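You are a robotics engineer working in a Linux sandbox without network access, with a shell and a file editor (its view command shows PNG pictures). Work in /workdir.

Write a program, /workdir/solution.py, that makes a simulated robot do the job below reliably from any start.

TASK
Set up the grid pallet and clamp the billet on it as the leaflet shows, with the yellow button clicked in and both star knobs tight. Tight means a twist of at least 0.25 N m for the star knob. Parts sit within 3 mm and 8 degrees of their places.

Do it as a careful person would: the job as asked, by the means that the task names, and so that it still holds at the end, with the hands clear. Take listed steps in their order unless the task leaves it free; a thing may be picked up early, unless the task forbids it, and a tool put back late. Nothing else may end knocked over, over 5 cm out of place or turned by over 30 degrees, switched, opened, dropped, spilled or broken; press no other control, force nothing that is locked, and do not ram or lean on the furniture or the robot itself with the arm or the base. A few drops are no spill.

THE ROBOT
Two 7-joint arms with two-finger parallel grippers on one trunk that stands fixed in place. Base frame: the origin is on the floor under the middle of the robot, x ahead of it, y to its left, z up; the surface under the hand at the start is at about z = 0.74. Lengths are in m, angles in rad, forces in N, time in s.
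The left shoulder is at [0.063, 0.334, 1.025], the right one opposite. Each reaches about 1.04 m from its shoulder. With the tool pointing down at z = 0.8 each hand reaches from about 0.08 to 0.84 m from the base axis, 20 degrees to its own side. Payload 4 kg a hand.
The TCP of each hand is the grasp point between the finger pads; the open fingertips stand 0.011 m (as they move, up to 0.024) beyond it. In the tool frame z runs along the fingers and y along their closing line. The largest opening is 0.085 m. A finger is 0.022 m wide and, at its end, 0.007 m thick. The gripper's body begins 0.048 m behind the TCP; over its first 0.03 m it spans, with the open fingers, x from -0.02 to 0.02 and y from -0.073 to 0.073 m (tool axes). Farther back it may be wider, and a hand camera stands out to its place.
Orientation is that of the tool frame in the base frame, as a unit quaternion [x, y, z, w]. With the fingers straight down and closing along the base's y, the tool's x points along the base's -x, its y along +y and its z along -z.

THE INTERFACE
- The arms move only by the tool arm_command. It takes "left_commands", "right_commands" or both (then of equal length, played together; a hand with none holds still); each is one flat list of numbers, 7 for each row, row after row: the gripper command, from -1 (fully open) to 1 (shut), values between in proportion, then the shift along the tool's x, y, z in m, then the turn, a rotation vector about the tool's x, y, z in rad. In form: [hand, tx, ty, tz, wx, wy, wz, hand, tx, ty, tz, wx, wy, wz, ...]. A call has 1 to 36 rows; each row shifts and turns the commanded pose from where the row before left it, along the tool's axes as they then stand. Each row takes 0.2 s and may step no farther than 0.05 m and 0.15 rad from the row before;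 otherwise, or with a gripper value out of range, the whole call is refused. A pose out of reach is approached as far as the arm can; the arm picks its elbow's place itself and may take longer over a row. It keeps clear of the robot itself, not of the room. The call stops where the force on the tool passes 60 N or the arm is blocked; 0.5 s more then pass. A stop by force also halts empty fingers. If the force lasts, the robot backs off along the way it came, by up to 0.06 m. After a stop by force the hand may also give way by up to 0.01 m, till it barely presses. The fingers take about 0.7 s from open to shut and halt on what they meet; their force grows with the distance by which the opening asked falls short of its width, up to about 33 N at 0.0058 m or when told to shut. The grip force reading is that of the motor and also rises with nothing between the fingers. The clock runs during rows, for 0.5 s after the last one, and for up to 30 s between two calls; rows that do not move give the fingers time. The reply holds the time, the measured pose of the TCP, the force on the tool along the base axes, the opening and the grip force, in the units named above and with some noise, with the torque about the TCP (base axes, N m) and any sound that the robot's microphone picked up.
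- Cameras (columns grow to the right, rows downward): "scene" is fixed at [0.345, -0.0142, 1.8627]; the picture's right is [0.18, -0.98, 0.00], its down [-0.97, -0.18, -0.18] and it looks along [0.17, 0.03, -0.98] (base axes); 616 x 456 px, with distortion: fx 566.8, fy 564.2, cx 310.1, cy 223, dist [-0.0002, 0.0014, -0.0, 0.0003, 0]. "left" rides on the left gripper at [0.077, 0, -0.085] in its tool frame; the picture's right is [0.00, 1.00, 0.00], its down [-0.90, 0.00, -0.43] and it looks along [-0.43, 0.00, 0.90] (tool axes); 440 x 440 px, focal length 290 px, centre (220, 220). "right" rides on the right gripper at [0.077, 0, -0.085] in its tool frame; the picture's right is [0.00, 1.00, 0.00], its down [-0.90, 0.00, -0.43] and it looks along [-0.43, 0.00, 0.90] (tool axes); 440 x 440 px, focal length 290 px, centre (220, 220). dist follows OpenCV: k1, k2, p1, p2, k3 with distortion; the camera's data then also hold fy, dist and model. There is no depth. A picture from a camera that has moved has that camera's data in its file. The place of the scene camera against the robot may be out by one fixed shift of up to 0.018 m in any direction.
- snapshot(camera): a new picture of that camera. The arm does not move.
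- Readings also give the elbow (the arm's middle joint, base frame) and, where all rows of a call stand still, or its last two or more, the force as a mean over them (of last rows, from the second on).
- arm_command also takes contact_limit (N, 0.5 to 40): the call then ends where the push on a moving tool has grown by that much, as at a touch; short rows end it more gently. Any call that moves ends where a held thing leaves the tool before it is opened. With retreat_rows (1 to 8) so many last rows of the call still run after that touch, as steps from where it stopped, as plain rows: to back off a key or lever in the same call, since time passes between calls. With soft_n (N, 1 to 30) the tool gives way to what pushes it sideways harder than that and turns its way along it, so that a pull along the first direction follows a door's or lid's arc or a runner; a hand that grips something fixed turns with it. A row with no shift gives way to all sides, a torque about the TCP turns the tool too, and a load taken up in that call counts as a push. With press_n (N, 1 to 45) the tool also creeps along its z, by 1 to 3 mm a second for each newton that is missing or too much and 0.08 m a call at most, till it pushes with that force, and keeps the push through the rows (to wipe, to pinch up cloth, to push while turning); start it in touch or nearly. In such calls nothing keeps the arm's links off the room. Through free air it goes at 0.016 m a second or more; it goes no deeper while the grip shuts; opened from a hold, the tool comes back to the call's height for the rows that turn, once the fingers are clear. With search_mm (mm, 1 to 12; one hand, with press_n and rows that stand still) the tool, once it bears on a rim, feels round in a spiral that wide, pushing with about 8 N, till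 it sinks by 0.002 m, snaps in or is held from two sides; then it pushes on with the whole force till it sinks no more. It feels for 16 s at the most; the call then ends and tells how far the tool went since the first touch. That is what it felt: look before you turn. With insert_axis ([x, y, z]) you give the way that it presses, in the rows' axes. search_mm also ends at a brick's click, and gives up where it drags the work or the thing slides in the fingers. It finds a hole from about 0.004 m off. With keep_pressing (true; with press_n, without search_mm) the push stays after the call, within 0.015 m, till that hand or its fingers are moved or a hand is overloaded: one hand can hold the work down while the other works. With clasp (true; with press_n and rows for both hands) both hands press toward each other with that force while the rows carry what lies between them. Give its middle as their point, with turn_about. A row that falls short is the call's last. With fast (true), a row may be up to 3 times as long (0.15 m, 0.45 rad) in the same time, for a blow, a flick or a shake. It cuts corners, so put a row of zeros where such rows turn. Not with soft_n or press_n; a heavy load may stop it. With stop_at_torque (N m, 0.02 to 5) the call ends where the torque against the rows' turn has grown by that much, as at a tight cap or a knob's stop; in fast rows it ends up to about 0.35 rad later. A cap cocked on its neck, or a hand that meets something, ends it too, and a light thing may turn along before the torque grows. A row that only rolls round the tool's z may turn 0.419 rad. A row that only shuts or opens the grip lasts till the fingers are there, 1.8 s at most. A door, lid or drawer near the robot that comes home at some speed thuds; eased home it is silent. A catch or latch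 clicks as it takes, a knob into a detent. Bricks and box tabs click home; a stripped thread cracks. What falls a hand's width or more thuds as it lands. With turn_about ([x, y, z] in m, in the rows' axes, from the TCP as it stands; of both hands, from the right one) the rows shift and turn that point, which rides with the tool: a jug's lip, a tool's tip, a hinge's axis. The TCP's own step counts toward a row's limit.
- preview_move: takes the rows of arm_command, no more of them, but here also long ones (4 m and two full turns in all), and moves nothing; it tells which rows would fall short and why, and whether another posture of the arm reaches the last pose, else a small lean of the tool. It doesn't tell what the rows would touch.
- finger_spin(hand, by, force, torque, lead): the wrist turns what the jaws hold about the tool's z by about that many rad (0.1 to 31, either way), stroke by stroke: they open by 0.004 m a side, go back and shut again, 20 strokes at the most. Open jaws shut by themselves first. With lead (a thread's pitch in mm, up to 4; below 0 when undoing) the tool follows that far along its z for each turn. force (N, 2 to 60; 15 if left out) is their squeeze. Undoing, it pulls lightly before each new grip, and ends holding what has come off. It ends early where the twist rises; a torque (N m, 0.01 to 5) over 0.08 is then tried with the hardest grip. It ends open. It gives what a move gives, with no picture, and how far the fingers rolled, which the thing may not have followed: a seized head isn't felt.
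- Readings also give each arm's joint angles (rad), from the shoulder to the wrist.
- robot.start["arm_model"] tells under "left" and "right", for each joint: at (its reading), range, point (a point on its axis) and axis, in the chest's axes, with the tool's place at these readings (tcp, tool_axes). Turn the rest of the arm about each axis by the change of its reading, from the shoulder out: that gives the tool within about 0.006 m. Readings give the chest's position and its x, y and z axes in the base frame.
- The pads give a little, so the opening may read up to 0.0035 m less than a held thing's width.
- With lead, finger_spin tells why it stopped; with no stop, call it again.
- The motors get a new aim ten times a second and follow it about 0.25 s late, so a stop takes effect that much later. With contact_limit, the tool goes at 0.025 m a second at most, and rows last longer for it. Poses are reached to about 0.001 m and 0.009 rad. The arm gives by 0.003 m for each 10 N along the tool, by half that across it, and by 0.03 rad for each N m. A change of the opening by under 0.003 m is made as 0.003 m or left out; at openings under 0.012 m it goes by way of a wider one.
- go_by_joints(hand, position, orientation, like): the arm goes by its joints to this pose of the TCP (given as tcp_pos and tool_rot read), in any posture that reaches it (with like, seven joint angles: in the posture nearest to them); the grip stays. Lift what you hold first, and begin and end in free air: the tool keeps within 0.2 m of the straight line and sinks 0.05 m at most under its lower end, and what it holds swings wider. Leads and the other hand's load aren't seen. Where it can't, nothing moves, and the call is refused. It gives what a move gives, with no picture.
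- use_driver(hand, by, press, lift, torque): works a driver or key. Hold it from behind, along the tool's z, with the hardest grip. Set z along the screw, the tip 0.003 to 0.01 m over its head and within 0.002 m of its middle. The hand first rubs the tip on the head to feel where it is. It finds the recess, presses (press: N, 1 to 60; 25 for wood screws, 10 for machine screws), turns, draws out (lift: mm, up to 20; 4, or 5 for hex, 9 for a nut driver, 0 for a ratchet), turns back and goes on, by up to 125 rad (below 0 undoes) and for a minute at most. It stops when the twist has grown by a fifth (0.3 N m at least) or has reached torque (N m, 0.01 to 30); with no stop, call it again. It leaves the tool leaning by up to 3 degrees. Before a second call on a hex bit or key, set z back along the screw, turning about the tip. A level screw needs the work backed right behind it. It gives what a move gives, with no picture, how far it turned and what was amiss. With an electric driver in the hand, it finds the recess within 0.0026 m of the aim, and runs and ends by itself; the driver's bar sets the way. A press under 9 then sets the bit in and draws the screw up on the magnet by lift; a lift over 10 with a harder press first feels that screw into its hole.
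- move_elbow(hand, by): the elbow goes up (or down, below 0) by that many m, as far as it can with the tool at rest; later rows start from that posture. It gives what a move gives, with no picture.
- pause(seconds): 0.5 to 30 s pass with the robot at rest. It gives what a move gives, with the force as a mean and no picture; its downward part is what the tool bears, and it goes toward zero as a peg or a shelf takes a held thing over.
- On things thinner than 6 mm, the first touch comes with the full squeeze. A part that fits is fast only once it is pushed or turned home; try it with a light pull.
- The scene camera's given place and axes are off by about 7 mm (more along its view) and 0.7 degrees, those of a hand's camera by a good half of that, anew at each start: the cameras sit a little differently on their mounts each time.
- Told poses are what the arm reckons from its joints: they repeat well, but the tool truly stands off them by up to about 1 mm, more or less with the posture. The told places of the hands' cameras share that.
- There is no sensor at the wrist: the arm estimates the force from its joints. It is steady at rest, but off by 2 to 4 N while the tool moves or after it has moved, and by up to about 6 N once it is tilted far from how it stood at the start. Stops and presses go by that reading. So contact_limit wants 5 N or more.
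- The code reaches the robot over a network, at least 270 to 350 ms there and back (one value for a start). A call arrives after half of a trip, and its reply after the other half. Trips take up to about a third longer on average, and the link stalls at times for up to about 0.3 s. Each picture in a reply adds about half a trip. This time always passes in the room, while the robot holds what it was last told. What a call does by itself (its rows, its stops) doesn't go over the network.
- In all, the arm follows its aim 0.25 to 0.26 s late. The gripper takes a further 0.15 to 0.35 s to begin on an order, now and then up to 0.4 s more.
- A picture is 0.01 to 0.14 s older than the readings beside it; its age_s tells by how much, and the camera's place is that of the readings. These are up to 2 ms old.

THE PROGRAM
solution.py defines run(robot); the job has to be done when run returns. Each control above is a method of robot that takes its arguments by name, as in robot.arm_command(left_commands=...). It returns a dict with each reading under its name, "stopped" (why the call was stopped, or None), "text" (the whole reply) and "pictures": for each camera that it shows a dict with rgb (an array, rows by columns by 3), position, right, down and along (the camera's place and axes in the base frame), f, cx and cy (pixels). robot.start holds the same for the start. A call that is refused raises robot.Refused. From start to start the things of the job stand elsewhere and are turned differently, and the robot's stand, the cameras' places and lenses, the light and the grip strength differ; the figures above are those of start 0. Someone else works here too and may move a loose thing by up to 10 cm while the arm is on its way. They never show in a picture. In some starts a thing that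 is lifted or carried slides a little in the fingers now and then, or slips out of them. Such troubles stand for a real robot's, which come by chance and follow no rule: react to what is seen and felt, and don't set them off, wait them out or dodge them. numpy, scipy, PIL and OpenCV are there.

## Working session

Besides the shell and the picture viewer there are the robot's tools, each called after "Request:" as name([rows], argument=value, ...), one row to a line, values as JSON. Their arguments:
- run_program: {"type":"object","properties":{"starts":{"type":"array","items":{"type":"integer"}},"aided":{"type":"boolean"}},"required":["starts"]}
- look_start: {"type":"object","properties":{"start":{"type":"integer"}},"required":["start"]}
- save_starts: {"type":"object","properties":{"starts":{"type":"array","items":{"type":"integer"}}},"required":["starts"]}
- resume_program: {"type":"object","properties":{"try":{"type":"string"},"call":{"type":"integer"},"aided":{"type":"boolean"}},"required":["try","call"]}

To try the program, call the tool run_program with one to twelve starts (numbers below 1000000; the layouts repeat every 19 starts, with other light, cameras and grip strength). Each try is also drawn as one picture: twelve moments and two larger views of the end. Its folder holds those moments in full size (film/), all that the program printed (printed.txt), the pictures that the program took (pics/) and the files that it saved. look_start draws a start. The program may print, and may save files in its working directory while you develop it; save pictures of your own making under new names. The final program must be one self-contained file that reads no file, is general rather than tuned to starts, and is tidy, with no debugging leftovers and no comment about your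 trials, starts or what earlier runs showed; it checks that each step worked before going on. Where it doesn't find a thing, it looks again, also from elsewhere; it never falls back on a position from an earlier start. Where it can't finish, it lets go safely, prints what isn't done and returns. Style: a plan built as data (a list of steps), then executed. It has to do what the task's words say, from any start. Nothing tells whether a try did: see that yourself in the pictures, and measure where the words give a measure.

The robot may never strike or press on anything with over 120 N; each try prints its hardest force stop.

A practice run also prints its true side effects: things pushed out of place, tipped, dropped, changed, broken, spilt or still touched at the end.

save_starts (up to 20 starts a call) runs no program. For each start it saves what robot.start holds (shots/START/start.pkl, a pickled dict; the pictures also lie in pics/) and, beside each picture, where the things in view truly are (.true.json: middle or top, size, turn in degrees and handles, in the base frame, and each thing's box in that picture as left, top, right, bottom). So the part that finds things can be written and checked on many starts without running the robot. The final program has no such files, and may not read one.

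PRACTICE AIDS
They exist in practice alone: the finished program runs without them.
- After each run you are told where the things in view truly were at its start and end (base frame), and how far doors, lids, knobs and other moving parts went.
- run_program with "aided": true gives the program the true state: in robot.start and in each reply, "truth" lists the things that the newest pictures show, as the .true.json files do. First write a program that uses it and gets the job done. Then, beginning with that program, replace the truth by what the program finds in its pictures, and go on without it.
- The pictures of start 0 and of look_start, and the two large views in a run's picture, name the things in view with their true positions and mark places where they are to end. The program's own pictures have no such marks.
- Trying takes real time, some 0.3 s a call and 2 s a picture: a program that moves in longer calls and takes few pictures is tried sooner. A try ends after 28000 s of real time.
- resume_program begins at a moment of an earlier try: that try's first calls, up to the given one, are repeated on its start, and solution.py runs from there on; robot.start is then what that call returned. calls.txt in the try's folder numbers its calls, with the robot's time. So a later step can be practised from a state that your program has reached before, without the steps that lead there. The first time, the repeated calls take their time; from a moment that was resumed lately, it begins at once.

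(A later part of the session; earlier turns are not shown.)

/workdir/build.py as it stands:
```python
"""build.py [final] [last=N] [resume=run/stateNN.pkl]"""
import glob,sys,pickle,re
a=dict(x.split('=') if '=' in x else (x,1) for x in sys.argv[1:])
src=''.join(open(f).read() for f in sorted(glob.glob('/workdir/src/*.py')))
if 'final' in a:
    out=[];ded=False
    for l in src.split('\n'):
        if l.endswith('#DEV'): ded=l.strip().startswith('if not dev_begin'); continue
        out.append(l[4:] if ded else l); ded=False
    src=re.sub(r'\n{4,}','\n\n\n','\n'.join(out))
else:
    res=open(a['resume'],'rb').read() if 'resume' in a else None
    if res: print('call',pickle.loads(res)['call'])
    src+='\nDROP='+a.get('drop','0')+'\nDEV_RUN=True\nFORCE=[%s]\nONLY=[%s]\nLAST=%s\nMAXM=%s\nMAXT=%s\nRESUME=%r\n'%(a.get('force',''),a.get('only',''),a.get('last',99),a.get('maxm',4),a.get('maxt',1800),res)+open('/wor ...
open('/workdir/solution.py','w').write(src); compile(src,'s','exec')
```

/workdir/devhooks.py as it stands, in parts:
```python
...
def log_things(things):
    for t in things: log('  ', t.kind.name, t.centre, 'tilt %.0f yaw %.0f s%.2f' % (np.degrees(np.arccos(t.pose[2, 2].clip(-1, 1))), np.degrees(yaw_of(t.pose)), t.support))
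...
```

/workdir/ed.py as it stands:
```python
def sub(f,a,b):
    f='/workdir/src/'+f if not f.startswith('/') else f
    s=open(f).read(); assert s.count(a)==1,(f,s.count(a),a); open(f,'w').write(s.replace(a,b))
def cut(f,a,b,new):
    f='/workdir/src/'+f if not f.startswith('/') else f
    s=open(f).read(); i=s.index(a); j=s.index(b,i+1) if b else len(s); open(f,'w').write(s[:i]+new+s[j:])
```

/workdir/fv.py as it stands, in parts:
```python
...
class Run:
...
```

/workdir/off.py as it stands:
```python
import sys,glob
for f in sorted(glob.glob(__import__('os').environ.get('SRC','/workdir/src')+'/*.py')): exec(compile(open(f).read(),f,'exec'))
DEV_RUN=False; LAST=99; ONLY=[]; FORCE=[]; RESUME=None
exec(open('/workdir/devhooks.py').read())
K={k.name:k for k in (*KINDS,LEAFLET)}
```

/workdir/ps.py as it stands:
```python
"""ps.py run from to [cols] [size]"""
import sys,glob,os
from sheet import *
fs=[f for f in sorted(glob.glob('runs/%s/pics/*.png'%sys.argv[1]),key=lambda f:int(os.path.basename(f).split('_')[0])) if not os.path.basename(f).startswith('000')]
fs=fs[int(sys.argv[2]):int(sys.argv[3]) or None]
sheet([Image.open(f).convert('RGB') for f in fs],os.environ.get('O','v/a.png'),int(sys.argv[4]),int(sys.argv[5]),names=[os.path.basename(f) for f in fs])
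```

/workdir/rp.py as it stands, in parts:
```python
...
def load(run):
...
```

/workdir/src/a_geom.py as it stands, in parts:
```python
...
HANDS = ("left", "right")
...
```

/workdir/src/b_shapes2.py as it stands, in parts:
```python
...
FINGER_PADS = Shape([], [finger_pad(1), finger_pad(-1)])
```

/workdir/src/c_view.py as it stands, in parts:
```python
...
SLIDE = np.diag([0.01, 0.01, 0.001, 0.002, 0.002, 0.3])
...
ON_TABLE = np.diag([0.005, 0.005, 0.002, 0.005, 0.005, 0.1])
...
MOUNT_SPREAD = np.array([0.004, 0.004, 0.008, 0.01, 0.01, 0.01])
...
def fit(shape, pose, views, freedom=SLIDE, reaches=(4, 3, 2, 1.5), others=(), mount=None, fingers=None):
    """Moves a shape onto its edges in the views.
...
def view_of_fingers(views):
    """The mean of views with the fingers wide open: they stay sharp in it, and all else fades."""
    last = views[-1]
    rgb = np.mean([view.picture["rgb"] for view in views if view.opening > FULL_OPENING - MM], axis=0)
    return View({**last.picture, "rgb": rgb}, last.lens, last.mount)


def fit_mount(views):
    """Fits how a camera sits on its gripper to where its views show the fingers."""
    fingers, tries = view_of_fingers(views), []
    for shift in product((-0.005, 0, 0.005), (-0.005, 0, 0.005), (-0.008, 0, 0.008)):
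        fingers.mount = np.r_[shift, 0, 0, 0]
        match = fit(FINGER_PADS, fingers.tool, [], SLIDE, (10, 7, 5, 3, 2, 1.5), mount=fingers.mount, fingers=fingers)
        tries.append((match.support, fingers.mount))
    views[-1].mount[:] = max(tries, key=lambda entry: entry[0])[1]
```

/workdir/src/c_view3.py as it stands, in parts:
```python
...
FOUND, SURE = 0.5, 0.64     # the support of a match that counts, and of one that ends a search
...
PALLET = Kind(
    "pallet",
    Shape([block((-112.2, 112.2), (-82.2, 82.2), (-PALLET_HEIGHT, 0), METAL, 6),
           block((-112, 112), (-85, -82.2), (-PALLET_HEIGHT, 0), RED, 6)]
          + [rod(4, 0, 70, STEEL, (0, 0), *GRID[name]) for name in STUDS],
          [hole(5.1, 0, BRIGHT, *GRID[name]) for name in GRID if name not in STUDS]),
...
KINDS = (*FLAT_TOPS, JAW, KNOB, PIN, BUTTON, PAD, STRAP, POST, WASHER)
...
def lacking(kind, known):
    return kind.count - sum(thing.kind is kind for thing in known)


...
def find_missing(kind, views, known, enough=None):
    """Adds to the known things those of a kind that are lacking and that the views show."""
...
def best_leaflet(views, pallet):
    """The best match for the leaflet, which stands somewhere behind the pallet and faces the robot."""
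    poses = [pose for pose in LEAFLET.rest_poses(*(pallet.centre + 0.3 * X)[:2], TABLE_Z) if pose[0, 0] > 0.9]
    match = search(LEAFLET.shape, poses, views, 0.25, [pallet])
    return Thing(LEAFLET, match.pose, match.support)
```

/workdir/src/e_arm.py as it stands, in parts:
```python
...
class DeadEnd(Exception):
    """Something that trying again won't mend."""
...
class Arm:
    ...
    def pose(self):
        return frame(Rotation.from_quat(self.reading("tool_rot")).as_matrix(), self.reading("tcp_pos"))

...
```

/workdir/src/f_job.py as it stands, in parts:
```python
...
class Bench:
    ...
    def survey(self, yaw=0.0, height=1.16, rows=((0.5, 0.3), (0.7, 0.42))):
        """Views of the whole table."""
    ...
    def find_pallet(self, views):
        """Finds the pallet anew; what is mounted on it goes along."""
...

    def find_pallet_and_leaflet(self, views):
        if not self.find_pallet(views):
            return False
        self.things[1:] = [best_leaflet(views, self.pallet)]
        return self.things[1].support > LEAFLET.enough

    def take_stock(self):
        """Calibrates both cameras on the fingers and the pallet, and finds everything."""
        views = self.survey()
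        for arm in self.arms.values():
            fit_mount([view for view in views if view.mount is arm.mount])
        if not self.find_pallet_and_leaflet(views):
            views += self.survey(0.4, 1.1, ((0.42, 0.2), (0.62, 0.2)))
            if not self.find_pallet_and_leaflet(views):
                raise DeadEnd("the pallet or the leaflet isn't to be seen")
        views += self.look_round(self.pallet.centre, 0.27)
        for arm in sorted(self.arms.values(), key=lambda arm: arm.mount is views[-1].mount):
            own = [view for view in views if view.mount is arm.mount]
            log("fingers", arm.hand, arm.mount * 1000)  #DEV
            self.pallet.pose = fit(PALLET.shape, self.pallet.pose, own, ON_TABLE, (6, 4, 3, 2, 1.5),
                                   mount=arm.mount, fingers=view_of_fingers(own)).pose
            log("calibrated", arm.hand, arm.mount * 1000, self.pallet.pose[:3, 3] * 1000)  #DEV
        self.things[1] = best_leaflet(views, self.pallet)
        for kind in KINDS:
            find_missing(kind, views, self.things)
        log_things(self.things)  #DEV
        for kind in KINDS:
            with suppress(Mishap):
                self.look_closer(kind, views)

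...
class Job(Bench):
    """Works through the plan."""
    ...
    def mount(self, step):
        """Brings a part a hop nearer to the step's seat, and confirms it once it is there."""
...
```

View /workdir/v/a.png

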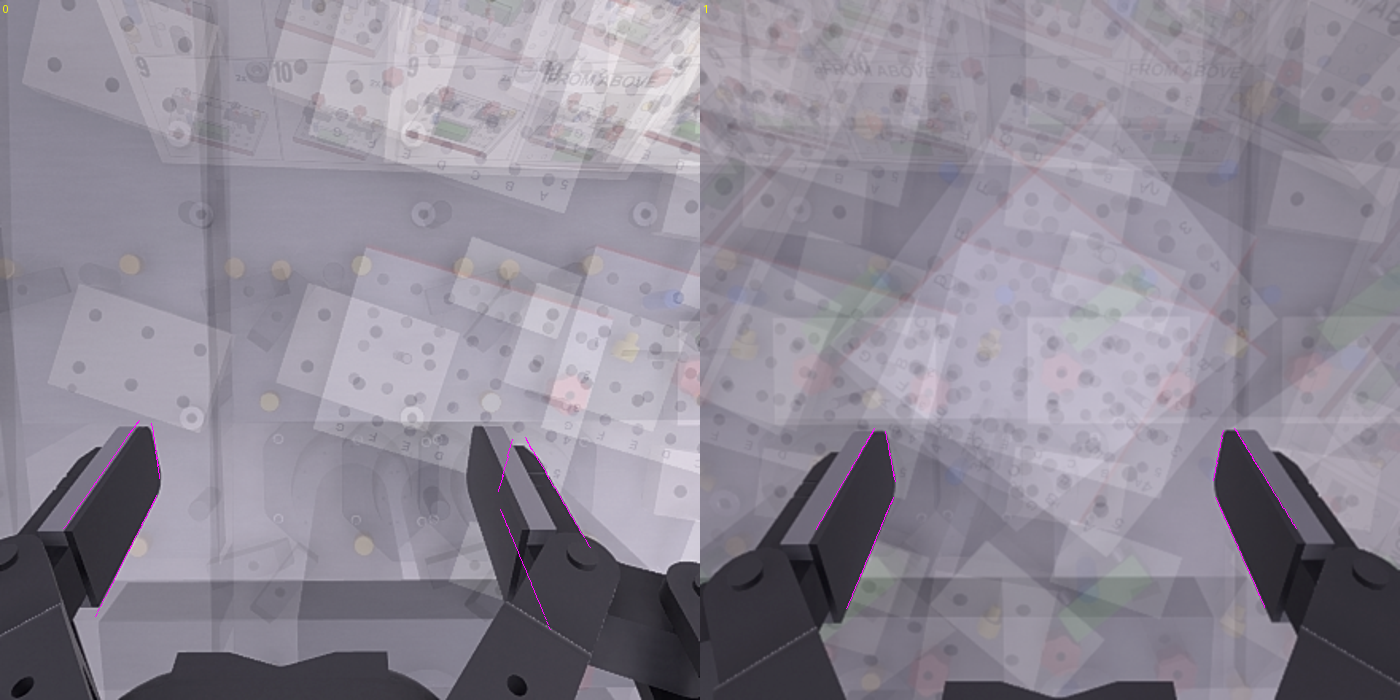

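```bash
cd /workdir; export OMP_NUM_THREADS=1 OPENBLAS_NUM_THREADS=1; cat > t11.py <<'E'
from rp import *
view,M,lens=load('034_start20081')
views=[view(i) for i in range(6,12)]
fingers,tries=view_of_fingers(views),[]
t=time.time()
for shift in product(np.arange(-2,3)*.005,np.arange(-3,4)*.004,np.arange(-2,3)*.007):
    fingers.mount=np.r_[shift,0,0,0]
    m=fit(FINGER_PADS,fingers.tool,[],SLIDE,(10,7,5,3,2,1.5),mount=fingers.mount,fingers=fingers)
    tries.append((m.support,np.array(shift),fingers.mount))
tries.sort(key=lambda e:-e[0]); print(time.time()-t)
for s,a,b in tries[:14]: print(round(s,2),a*1000,b*1000)
print([round(s,2) for s,_,_ in tries[::8]])
E
python3 t11.py; grep -h "^calibrated" runs/0[23]*/log.txt | sed 's/.*\[\(.*\)\] \[.*/\1/' | python3 -c "
import sys,numpy as np
a=np.array([[float(x) for x in l.split()] for l in sys.stdin if len(l.split())==6]); print(len(a)); print(a.std(0).round(1),abs(a).max(0).round(1)); print(np.sort(abs(a),0)[-6:])"
```

```text
0.6103730201721191
0.89 [ 10.   0. -14.] [ 9.501  0.77  -6.087 -0.783  3.528  1.35 ]
0.89 [10. -4.  0.] [ 9.499  0.771 -6.087 -0.77   3.545  1.36 ]
0.89 [10. -4.  7.] [ 9.514  0.767 -6.088 -0.864  3.431  1.396]
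0.89 [ 10.  -4. -14.] [ 9.505  0.774 -6.087 -0.751  3.496  1.368]
0.89 [10. -4. -7.] [ 9.505  0.774 -6.087 -0.736  3.491  1.346]
0.89 [10.  4. -7.] [ 9.504  0.779 -6.089 -0.69   3.499  1.345]
0.89 [10.  4.  0.] [ 9.506  0.768 -6.084 -0.803  3.492  1.374]
0.89 [10. -8. -7.] [ 9.518  0.771 -6.09  -0.826  3.397  1.397]
0.89 [ 10.   4. -14.] [ 9.51   0.771 -6.092 -0.814  3.45   1.358]
0.89 [10. -8.  0.] [ 9.507  0.774 -6.092 -0.772  3.47   1.339]
0.89 [10.  0. -7.] [ 9.512  0.773 -6.093 -0.802  3.438  1.361]
0.89 [10.  0.  0.] [ 9.508  0.77  -6.091 -0.816  3.453  1.331]
0.89 [ 10.   8. -14.] [ 9.517  0.769 -6.089 -0.817  3.402  1.379]
0.89 [10.  0.  7.] [ 9.499  0.762 -6.079 -0.858  3.592  1.505]
[np.float64(0.89), np.float64(0.89), np.float64(0.56), np.float64(0.5), np.float64(0.33), np.float64(0.3), np.float64(0.24), np.float64(0.2), np.float64(0.19), np.float64(0.16), np.float64(0.15), np.float64(0.14), np.float64(0.13), np.float64(0.12), np.float64(0.12), np.float64(0.11), np.float64(0.11), np.float64(0.1), np.float64(0.1), np.float64(0.09), np.float64(0.08), np.float64(0.07)]
168
[2.4 2.6 4.8 5.3 4.8 5.1] [ 5.9  8.3 12.4 17.1 14.9 16. ]
[[ 5.211  5.806 10.004 11.265 10.38  13.153]
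 [ 5.304  5.952 10.21  12.528 10.469 14.168]
 [ 5.413  5.957 10.213 12.599 10.69  14.372]
 [ 5.615  6.026 10.493 13.347 10.798 14.481]
 [ 5.841  8.238 11.346 16.152 13.19  15.648]
 [ 5.906  8.277 12.364 17.135 14.868 16.026]]
```

```bash
cd /workdir; export OMP_NUM_THREADS=1 OPENBLAS_NUM_THREADS=1; cat > /tmp/p7.py <<'E'
from ed import *
sub('c_view.py','''    for shift in product((-0.005, 0, 0.005), (-0.005, 0, 0.005), (-0.008, 0, 0.008)):
''','''    for shift in product(*(np.linspace(-3, 3, 7) * spread for spread in MOUNT_SPREAD[:3])):
''')
E
python3 /tmp/p7.py; cat > t12.py <<'E'
from rp import *
import re
names=[os.path.basename(d) for d in sorted(glob.glob('runs/02[4-9]_*')+glob.glob('runs/03[0-3]_*'))]
worst=0
for name in names[int(sys.argv[1])::2]:
    L=re.findall(r'^fingers (\w+) \[(.*)\]',open('runs/%s/log.txt'%name).read(),re.M)
    if not L or not os.path.exists('runs/%s/fits.pkl'%name): continue
    R=Run(name)
    for h,old in L:
        old=np.array(old.split(),float); m=np.zeros(6); idx=[i for i in range(12) if R.V[i]['hand']==h]
        for i in idx: R.V[i]['mount']=m
        vs=[R.view(i) for i in idx]; fit_mount(vs); f=view_of_fingers(vs)
        s=fit(FINGER_PADS,f.tool,[],SLIDE,(1.5,),mount=m.copy(),fingers=f).support
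        d=abs(m*1000-old); worst=max(worst,d[:3].max())
        if d[:3].max()>0.3 or d[3:].max()>3 or s<0.7: print(name,h,old,m*1000,round(s,2))
print('worst',worst)
if sys.argv[1]=='0':
    view,M,lens=load('034_start20081'); views=[view(i) for i in range(15)]
    for h in HANDS: fit_mount([v for v in views[:12] if v.hand==h]); print(h,M[h]*1000)
    known=[]; find_missing(PALLET,views[:12],known); known.append(best_leaflet(views,known[0]))
    for h in HANDS:
        own=[v for v in views if v.hand==h]
        m=fit(PALLET.shape,known[0].pose,own,ON_TABLE,(6,4,3,2,1.5),mount=M[h],fingers=view_of_fingers(own)); known[0].pose=m.pose
        print(h,M[h]*1000,m.support,m.pose[:3,3])
    for k in KINDS: find_missing(k,views,known)
    print([(k.name,lacking(k,known)) for k in KINDS if lacking(k,known)], [round(t.support,2) for t in known])
E
python3 t12.py 0 > /tmp/o0 2>&1 & python3 t12.py 1 > /tmp/o1 2>&1; wait; cat /tmp/o0 /tmp/o1 | cut -c1-300
```

```text
Traceback (most recent call last):
  File "/workdir/t12.py", line 6, in <module>
    L=re.findall(r'^fingers (\w+) \[(.*)\]',open('runs/%s/log.txt'%name).read(),re.M)
                                            ~~~~^^^^^^^^^^^^^^^^^^^^^^^^
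FileNotFoundError: [Errno 2] No such file or directory: 'runs/026_start79/log.txt'
Traceback (most recent call last):
  File "/workdir/t12.py", line 6, in <module>
    L=re.findall(r'^fingers (\w+) \[(.*)\]',open('runs/%s/log.txt'%name).read(),re.M)
                                            ~~~~^^^^^^^^^^^^^^^^^^^^^^^^
FileNotFoundError: [Errno 2] No such file or directory: 'runs/027_start79/log.txt'
```

```bash
cd /workdir; export OMP_NUM_THREADS=1 OPENBLAS_NUM_THREADS=1; sed -i "s/^    L=re.findall/    if not os.path.exists('runs\/%s\/log.txt'%name): continue\n    L=re.findall/" t12.py; python3 t12.py 0 > /tmp/o0 2>&1 & python3 t12.py 1 > /tmp/o1 2>&1; wait; cat /tmp/o0 /tmp/o1 | cut -c1-400
```

```text
033_start210 left [0.045 0.642 1.042 2.459 0.526 1.909] [ 13.627  -3.264 -30.254  -3.974  -3.242  34.686] 0.21
033_start210 right [-2.219  1.736  2.726 -2.776  1.405 -0.017] [-11.657  -6.773 -20.435   1.161 -17.312  -9.338] 0.25
worst 31.29559812328988
left [ 9.508  0.766 -6.085 -0.828  3.477  1.372]
right [-0.728 -0.765 -0.964 -5.021 -1.351  2.143]
left [ 9.532  1.09  -6.187  2.153  3.379  1.654] 0.9205274427645782 [ 0.668 -0.089  0.765]
right [-0.545 -0.945 -0.952 -7.726 -2.904  2.178] 0.9240582008265585 [ 0.67  -0.09   0.765]
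[] [np.float64(0.55), np.float64(0.81), np.float64(0.94), np.float64(0.88), np.float64(0.94), np.float64(0.87), np.float64(0.76), np.float64(0.8), np.float64(0.76), np.float64(0.83), np.float64(0.83), np.float64(0.78), np.float64(0.63), np.float64(0.75), np.float64(0.72), np.float64(0.71), np.float64(0.65), np.float64(0.82), np.float64(0.79), np.float64(0.86), np.float64(0.62), np.float64(0.89), n
worst 0.031369604826378406
```

```bash
cd /workdir; export OMP_NUM_THREADS=1 OPENBLAS_NUM_THREADS=1; cat > /tmp/p8.py <<'E'
from ed import *
sub('c_view.py','''    """Fits how a camera sits on its gripper to where its views show the fingers."""''','''    """Fits how a camera sits on its gripper to where its views show the fingers; gives the fit's support."""''')
sub('c_view.py','''    views[-1].mount[:] = max(tries, key=lambda entry: entry[0])[1]
''','''    support, views[-1].mount[:] = max(tries, key=lambda entry: entry[0])
    return support
''')
sub('f_job.py','''    def find_pallet_and_leaflet(self, views):
        if not self.find_pallet(views):
            return False
''','''    def get_bearings(self, views):
        """Finds each camera's fingers, the pallet and the leaflet; tells whether it found them all."""
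        supports = [fit_mount([view for view in views if view.mount is arm.mount]) for arm in self.arms.values()]
        if min(supports) < FOUND or not self.find_pallet(views):
            return False
''')
sub('f_job.py','''        for arm in self.arms.values():
            fit_mount([view for view in views if view.mount is arm.mount])
        if not self.find_pallet_and_leaflet(views):
            views += self.survey(0.4, 1.1, ((0.42, 0.2), (0.62, 0.2)))
            if not self.find_pallet_and_leaflet(views):
                raise DeadEnd("the pallet or the leaflet isn't to be seen")''','''        if not self.get_bearings(views):
            views += self.survey(0.4, 1.1, ((0.42, 0.2), (0.62, 0.2)))
            if not self.get_bearings(views):
                raise DeadEnd("the fingers, the pallet or the leaflet aren't to be seen")''')
E
python3 /tmp/p8.py; cat > t13.py <<'E'
from rp import *
view,M,lens=load('034_start20081'); views=[view(i) for i in range(12)]
job=Job.__new__(Job); job.things=[]
class A: pass
job.arms={h:A() for h in HANDS}
for h in HANDS: job.arms[h].mount=M[h]
print(job.get_bearings(views),M); log_things(job.things)
E
python3 t13.py; python3 ps.py 034_start20061 -3 0 3 400; O=v/b.png python3 ps.py 034_start20061 56 76 5 300
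```

```text
True {'left': array([ 0.01 ,  0.001, -0.006, -0.001,  0.003,  0.001]), 'right': array([-0.001, -0.001, -0.001, -0.005, -0.001,  0.002])}
   pallet [ 0.671 -0.09   0.786] tilt 0 yaw 74 s0.55
   leaflet [ 0.932 -0.035  0.882] tilt 0 yaw -2 s0.76
```

View /workdir/v/a.png

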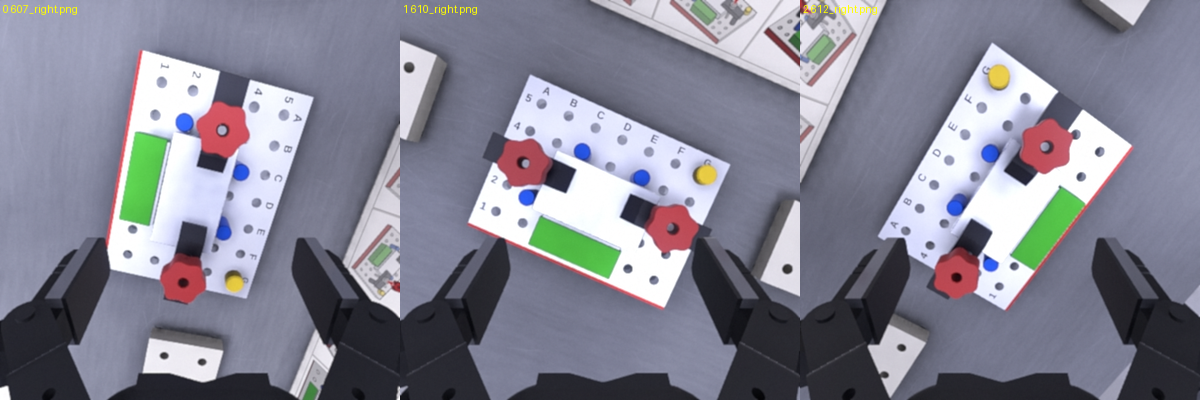

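View /workdir/v/b.png

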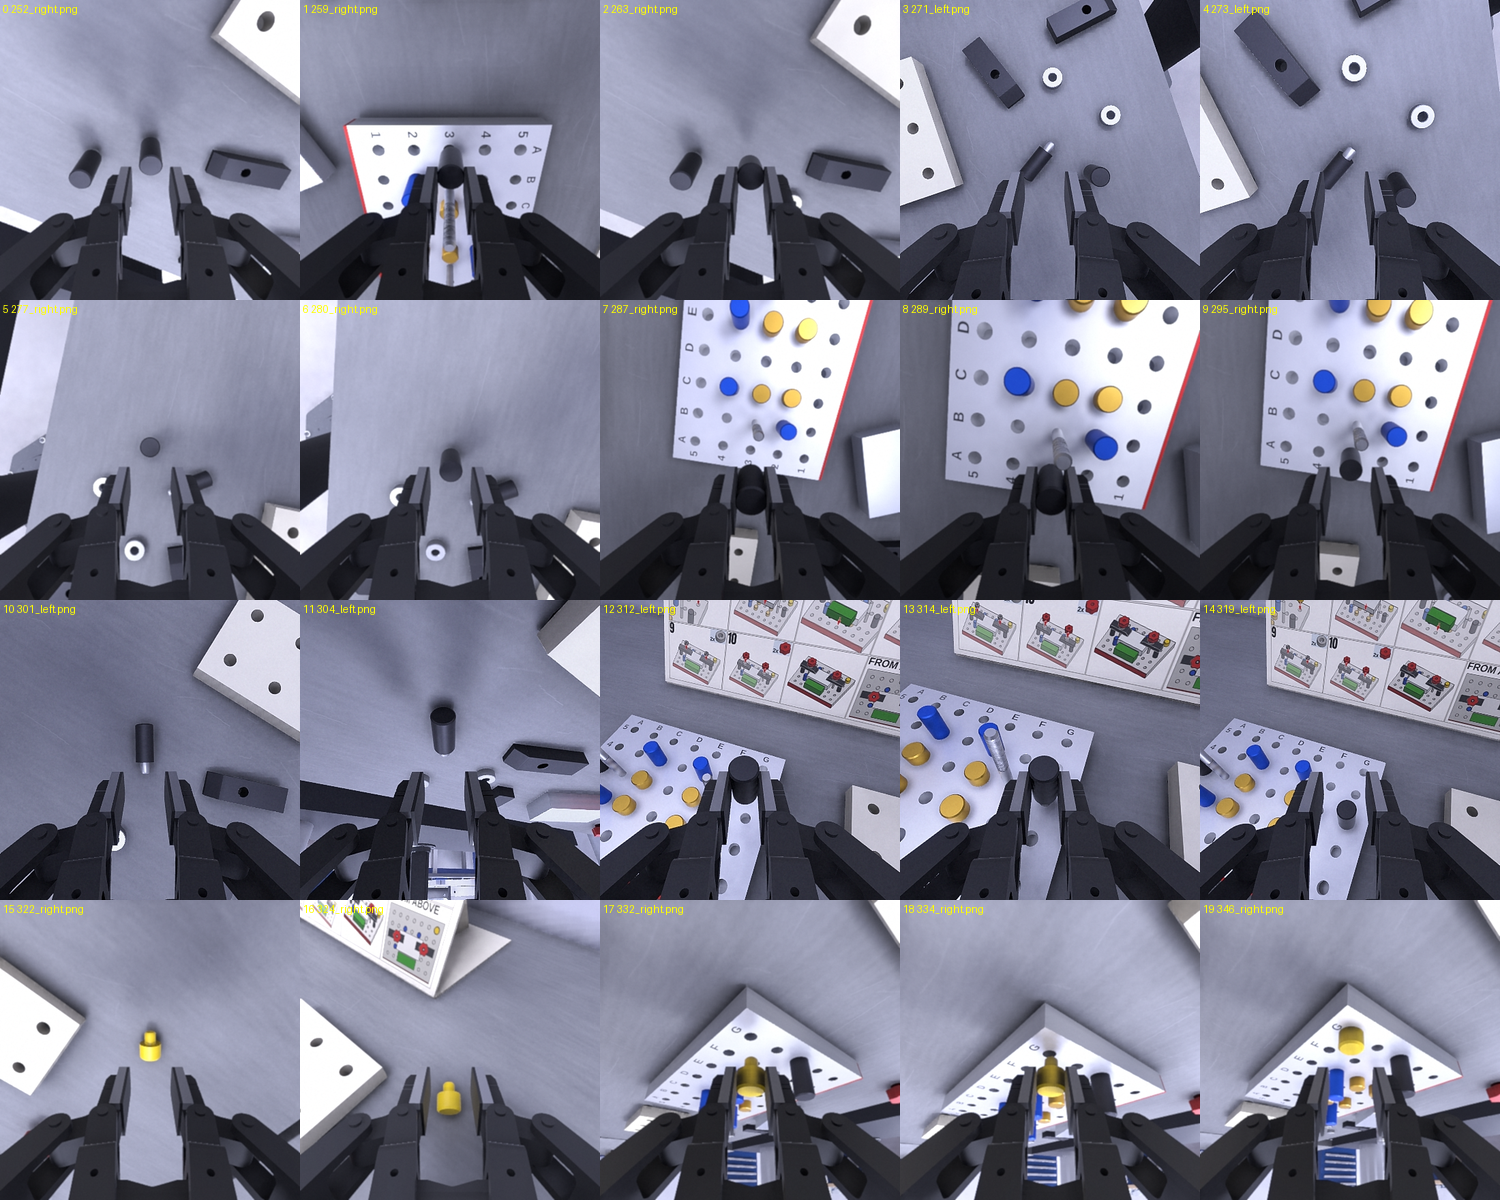

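```bash
cd /workdir; python3 build.py final && python3 lint.py; awk 'length>120' solution.py; cp solution.py final_v2.py; diff final_v1.py final_v2.py; python3 -c "
out=[]
for i,l in enumerate((6,7,8,9,10,11,12,17,3,0,16,13)):
    s=31000+i*400; s+=(l-s)%19; out.append(s)
print(out,[s%19 for s in out])"
```

```text
unused top {'run'}
unused member Paint sides
unused member Job click
unused member Job tighten
unused member Job inspect
stored only set()
474c474
<     """Fits how a camera sits on its gripper to where its views show the fingers."""
---
>     """Fits how a camera sits on its gripper to where its views show the fingers; gives the fit's support."""
476c476
<     for shift in product((-0.005, 0, 0.005), (-0.005, 0, 0.005), (-0.008, 0, 0.008)):
---
>     for shift in product(*(np.linspace(-3, 3, 7) * spread for spread in MOUNT_SPREAD[:3])):
480c480,481
<     views[-1].mount[:] = max(tries, key=lambda entry: entry[0])[1]
---
>     support, views[-1].mount[:] = max(tries, key=lambda entry: entry[0])
>     return support
1512,1513c1513,1516
<     def find_pallet_and_leaflet(self, views):
<         if not self.find_pallet(views):
---
>     def get_bearings(self, views):
>         """Finds each camera's fingers, the pallet and the leaflet; tells whether it found them all."""
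>         supports = [fit_mount([view for view in views if view.mount is arm.mount]) for arm in self.arms.values()]
>         if min(supports) < FOUND or not self.find_pallet(views):
1521,1523c1524
<         for arm in self.arms.values():
<             fit_mount([view for view in views if view.mount is arm.mount])
<         if not self.find_pallet_and_leaflet(views):
---
>         if not self.get_bearings(views):
1525,1526c1526,1527
<             if not self.find_pallet_and_leaflet(views):
<                 raise DeadEnd("the pallet or the leaflet isn't to be seen")
---
>             if not self.get_bearings(views):
>                 raise DeadEnd("the fingers, the pallet or the leaflet aren't to be seen")
[31014, 31414, 31814, 32214, 32614, 33014, 33414, 33818, 34203, 34618, 35014, 35410] [6, 7, 8, 9, 10, 11, 12, 17, 3, 0, 16, 13]
```

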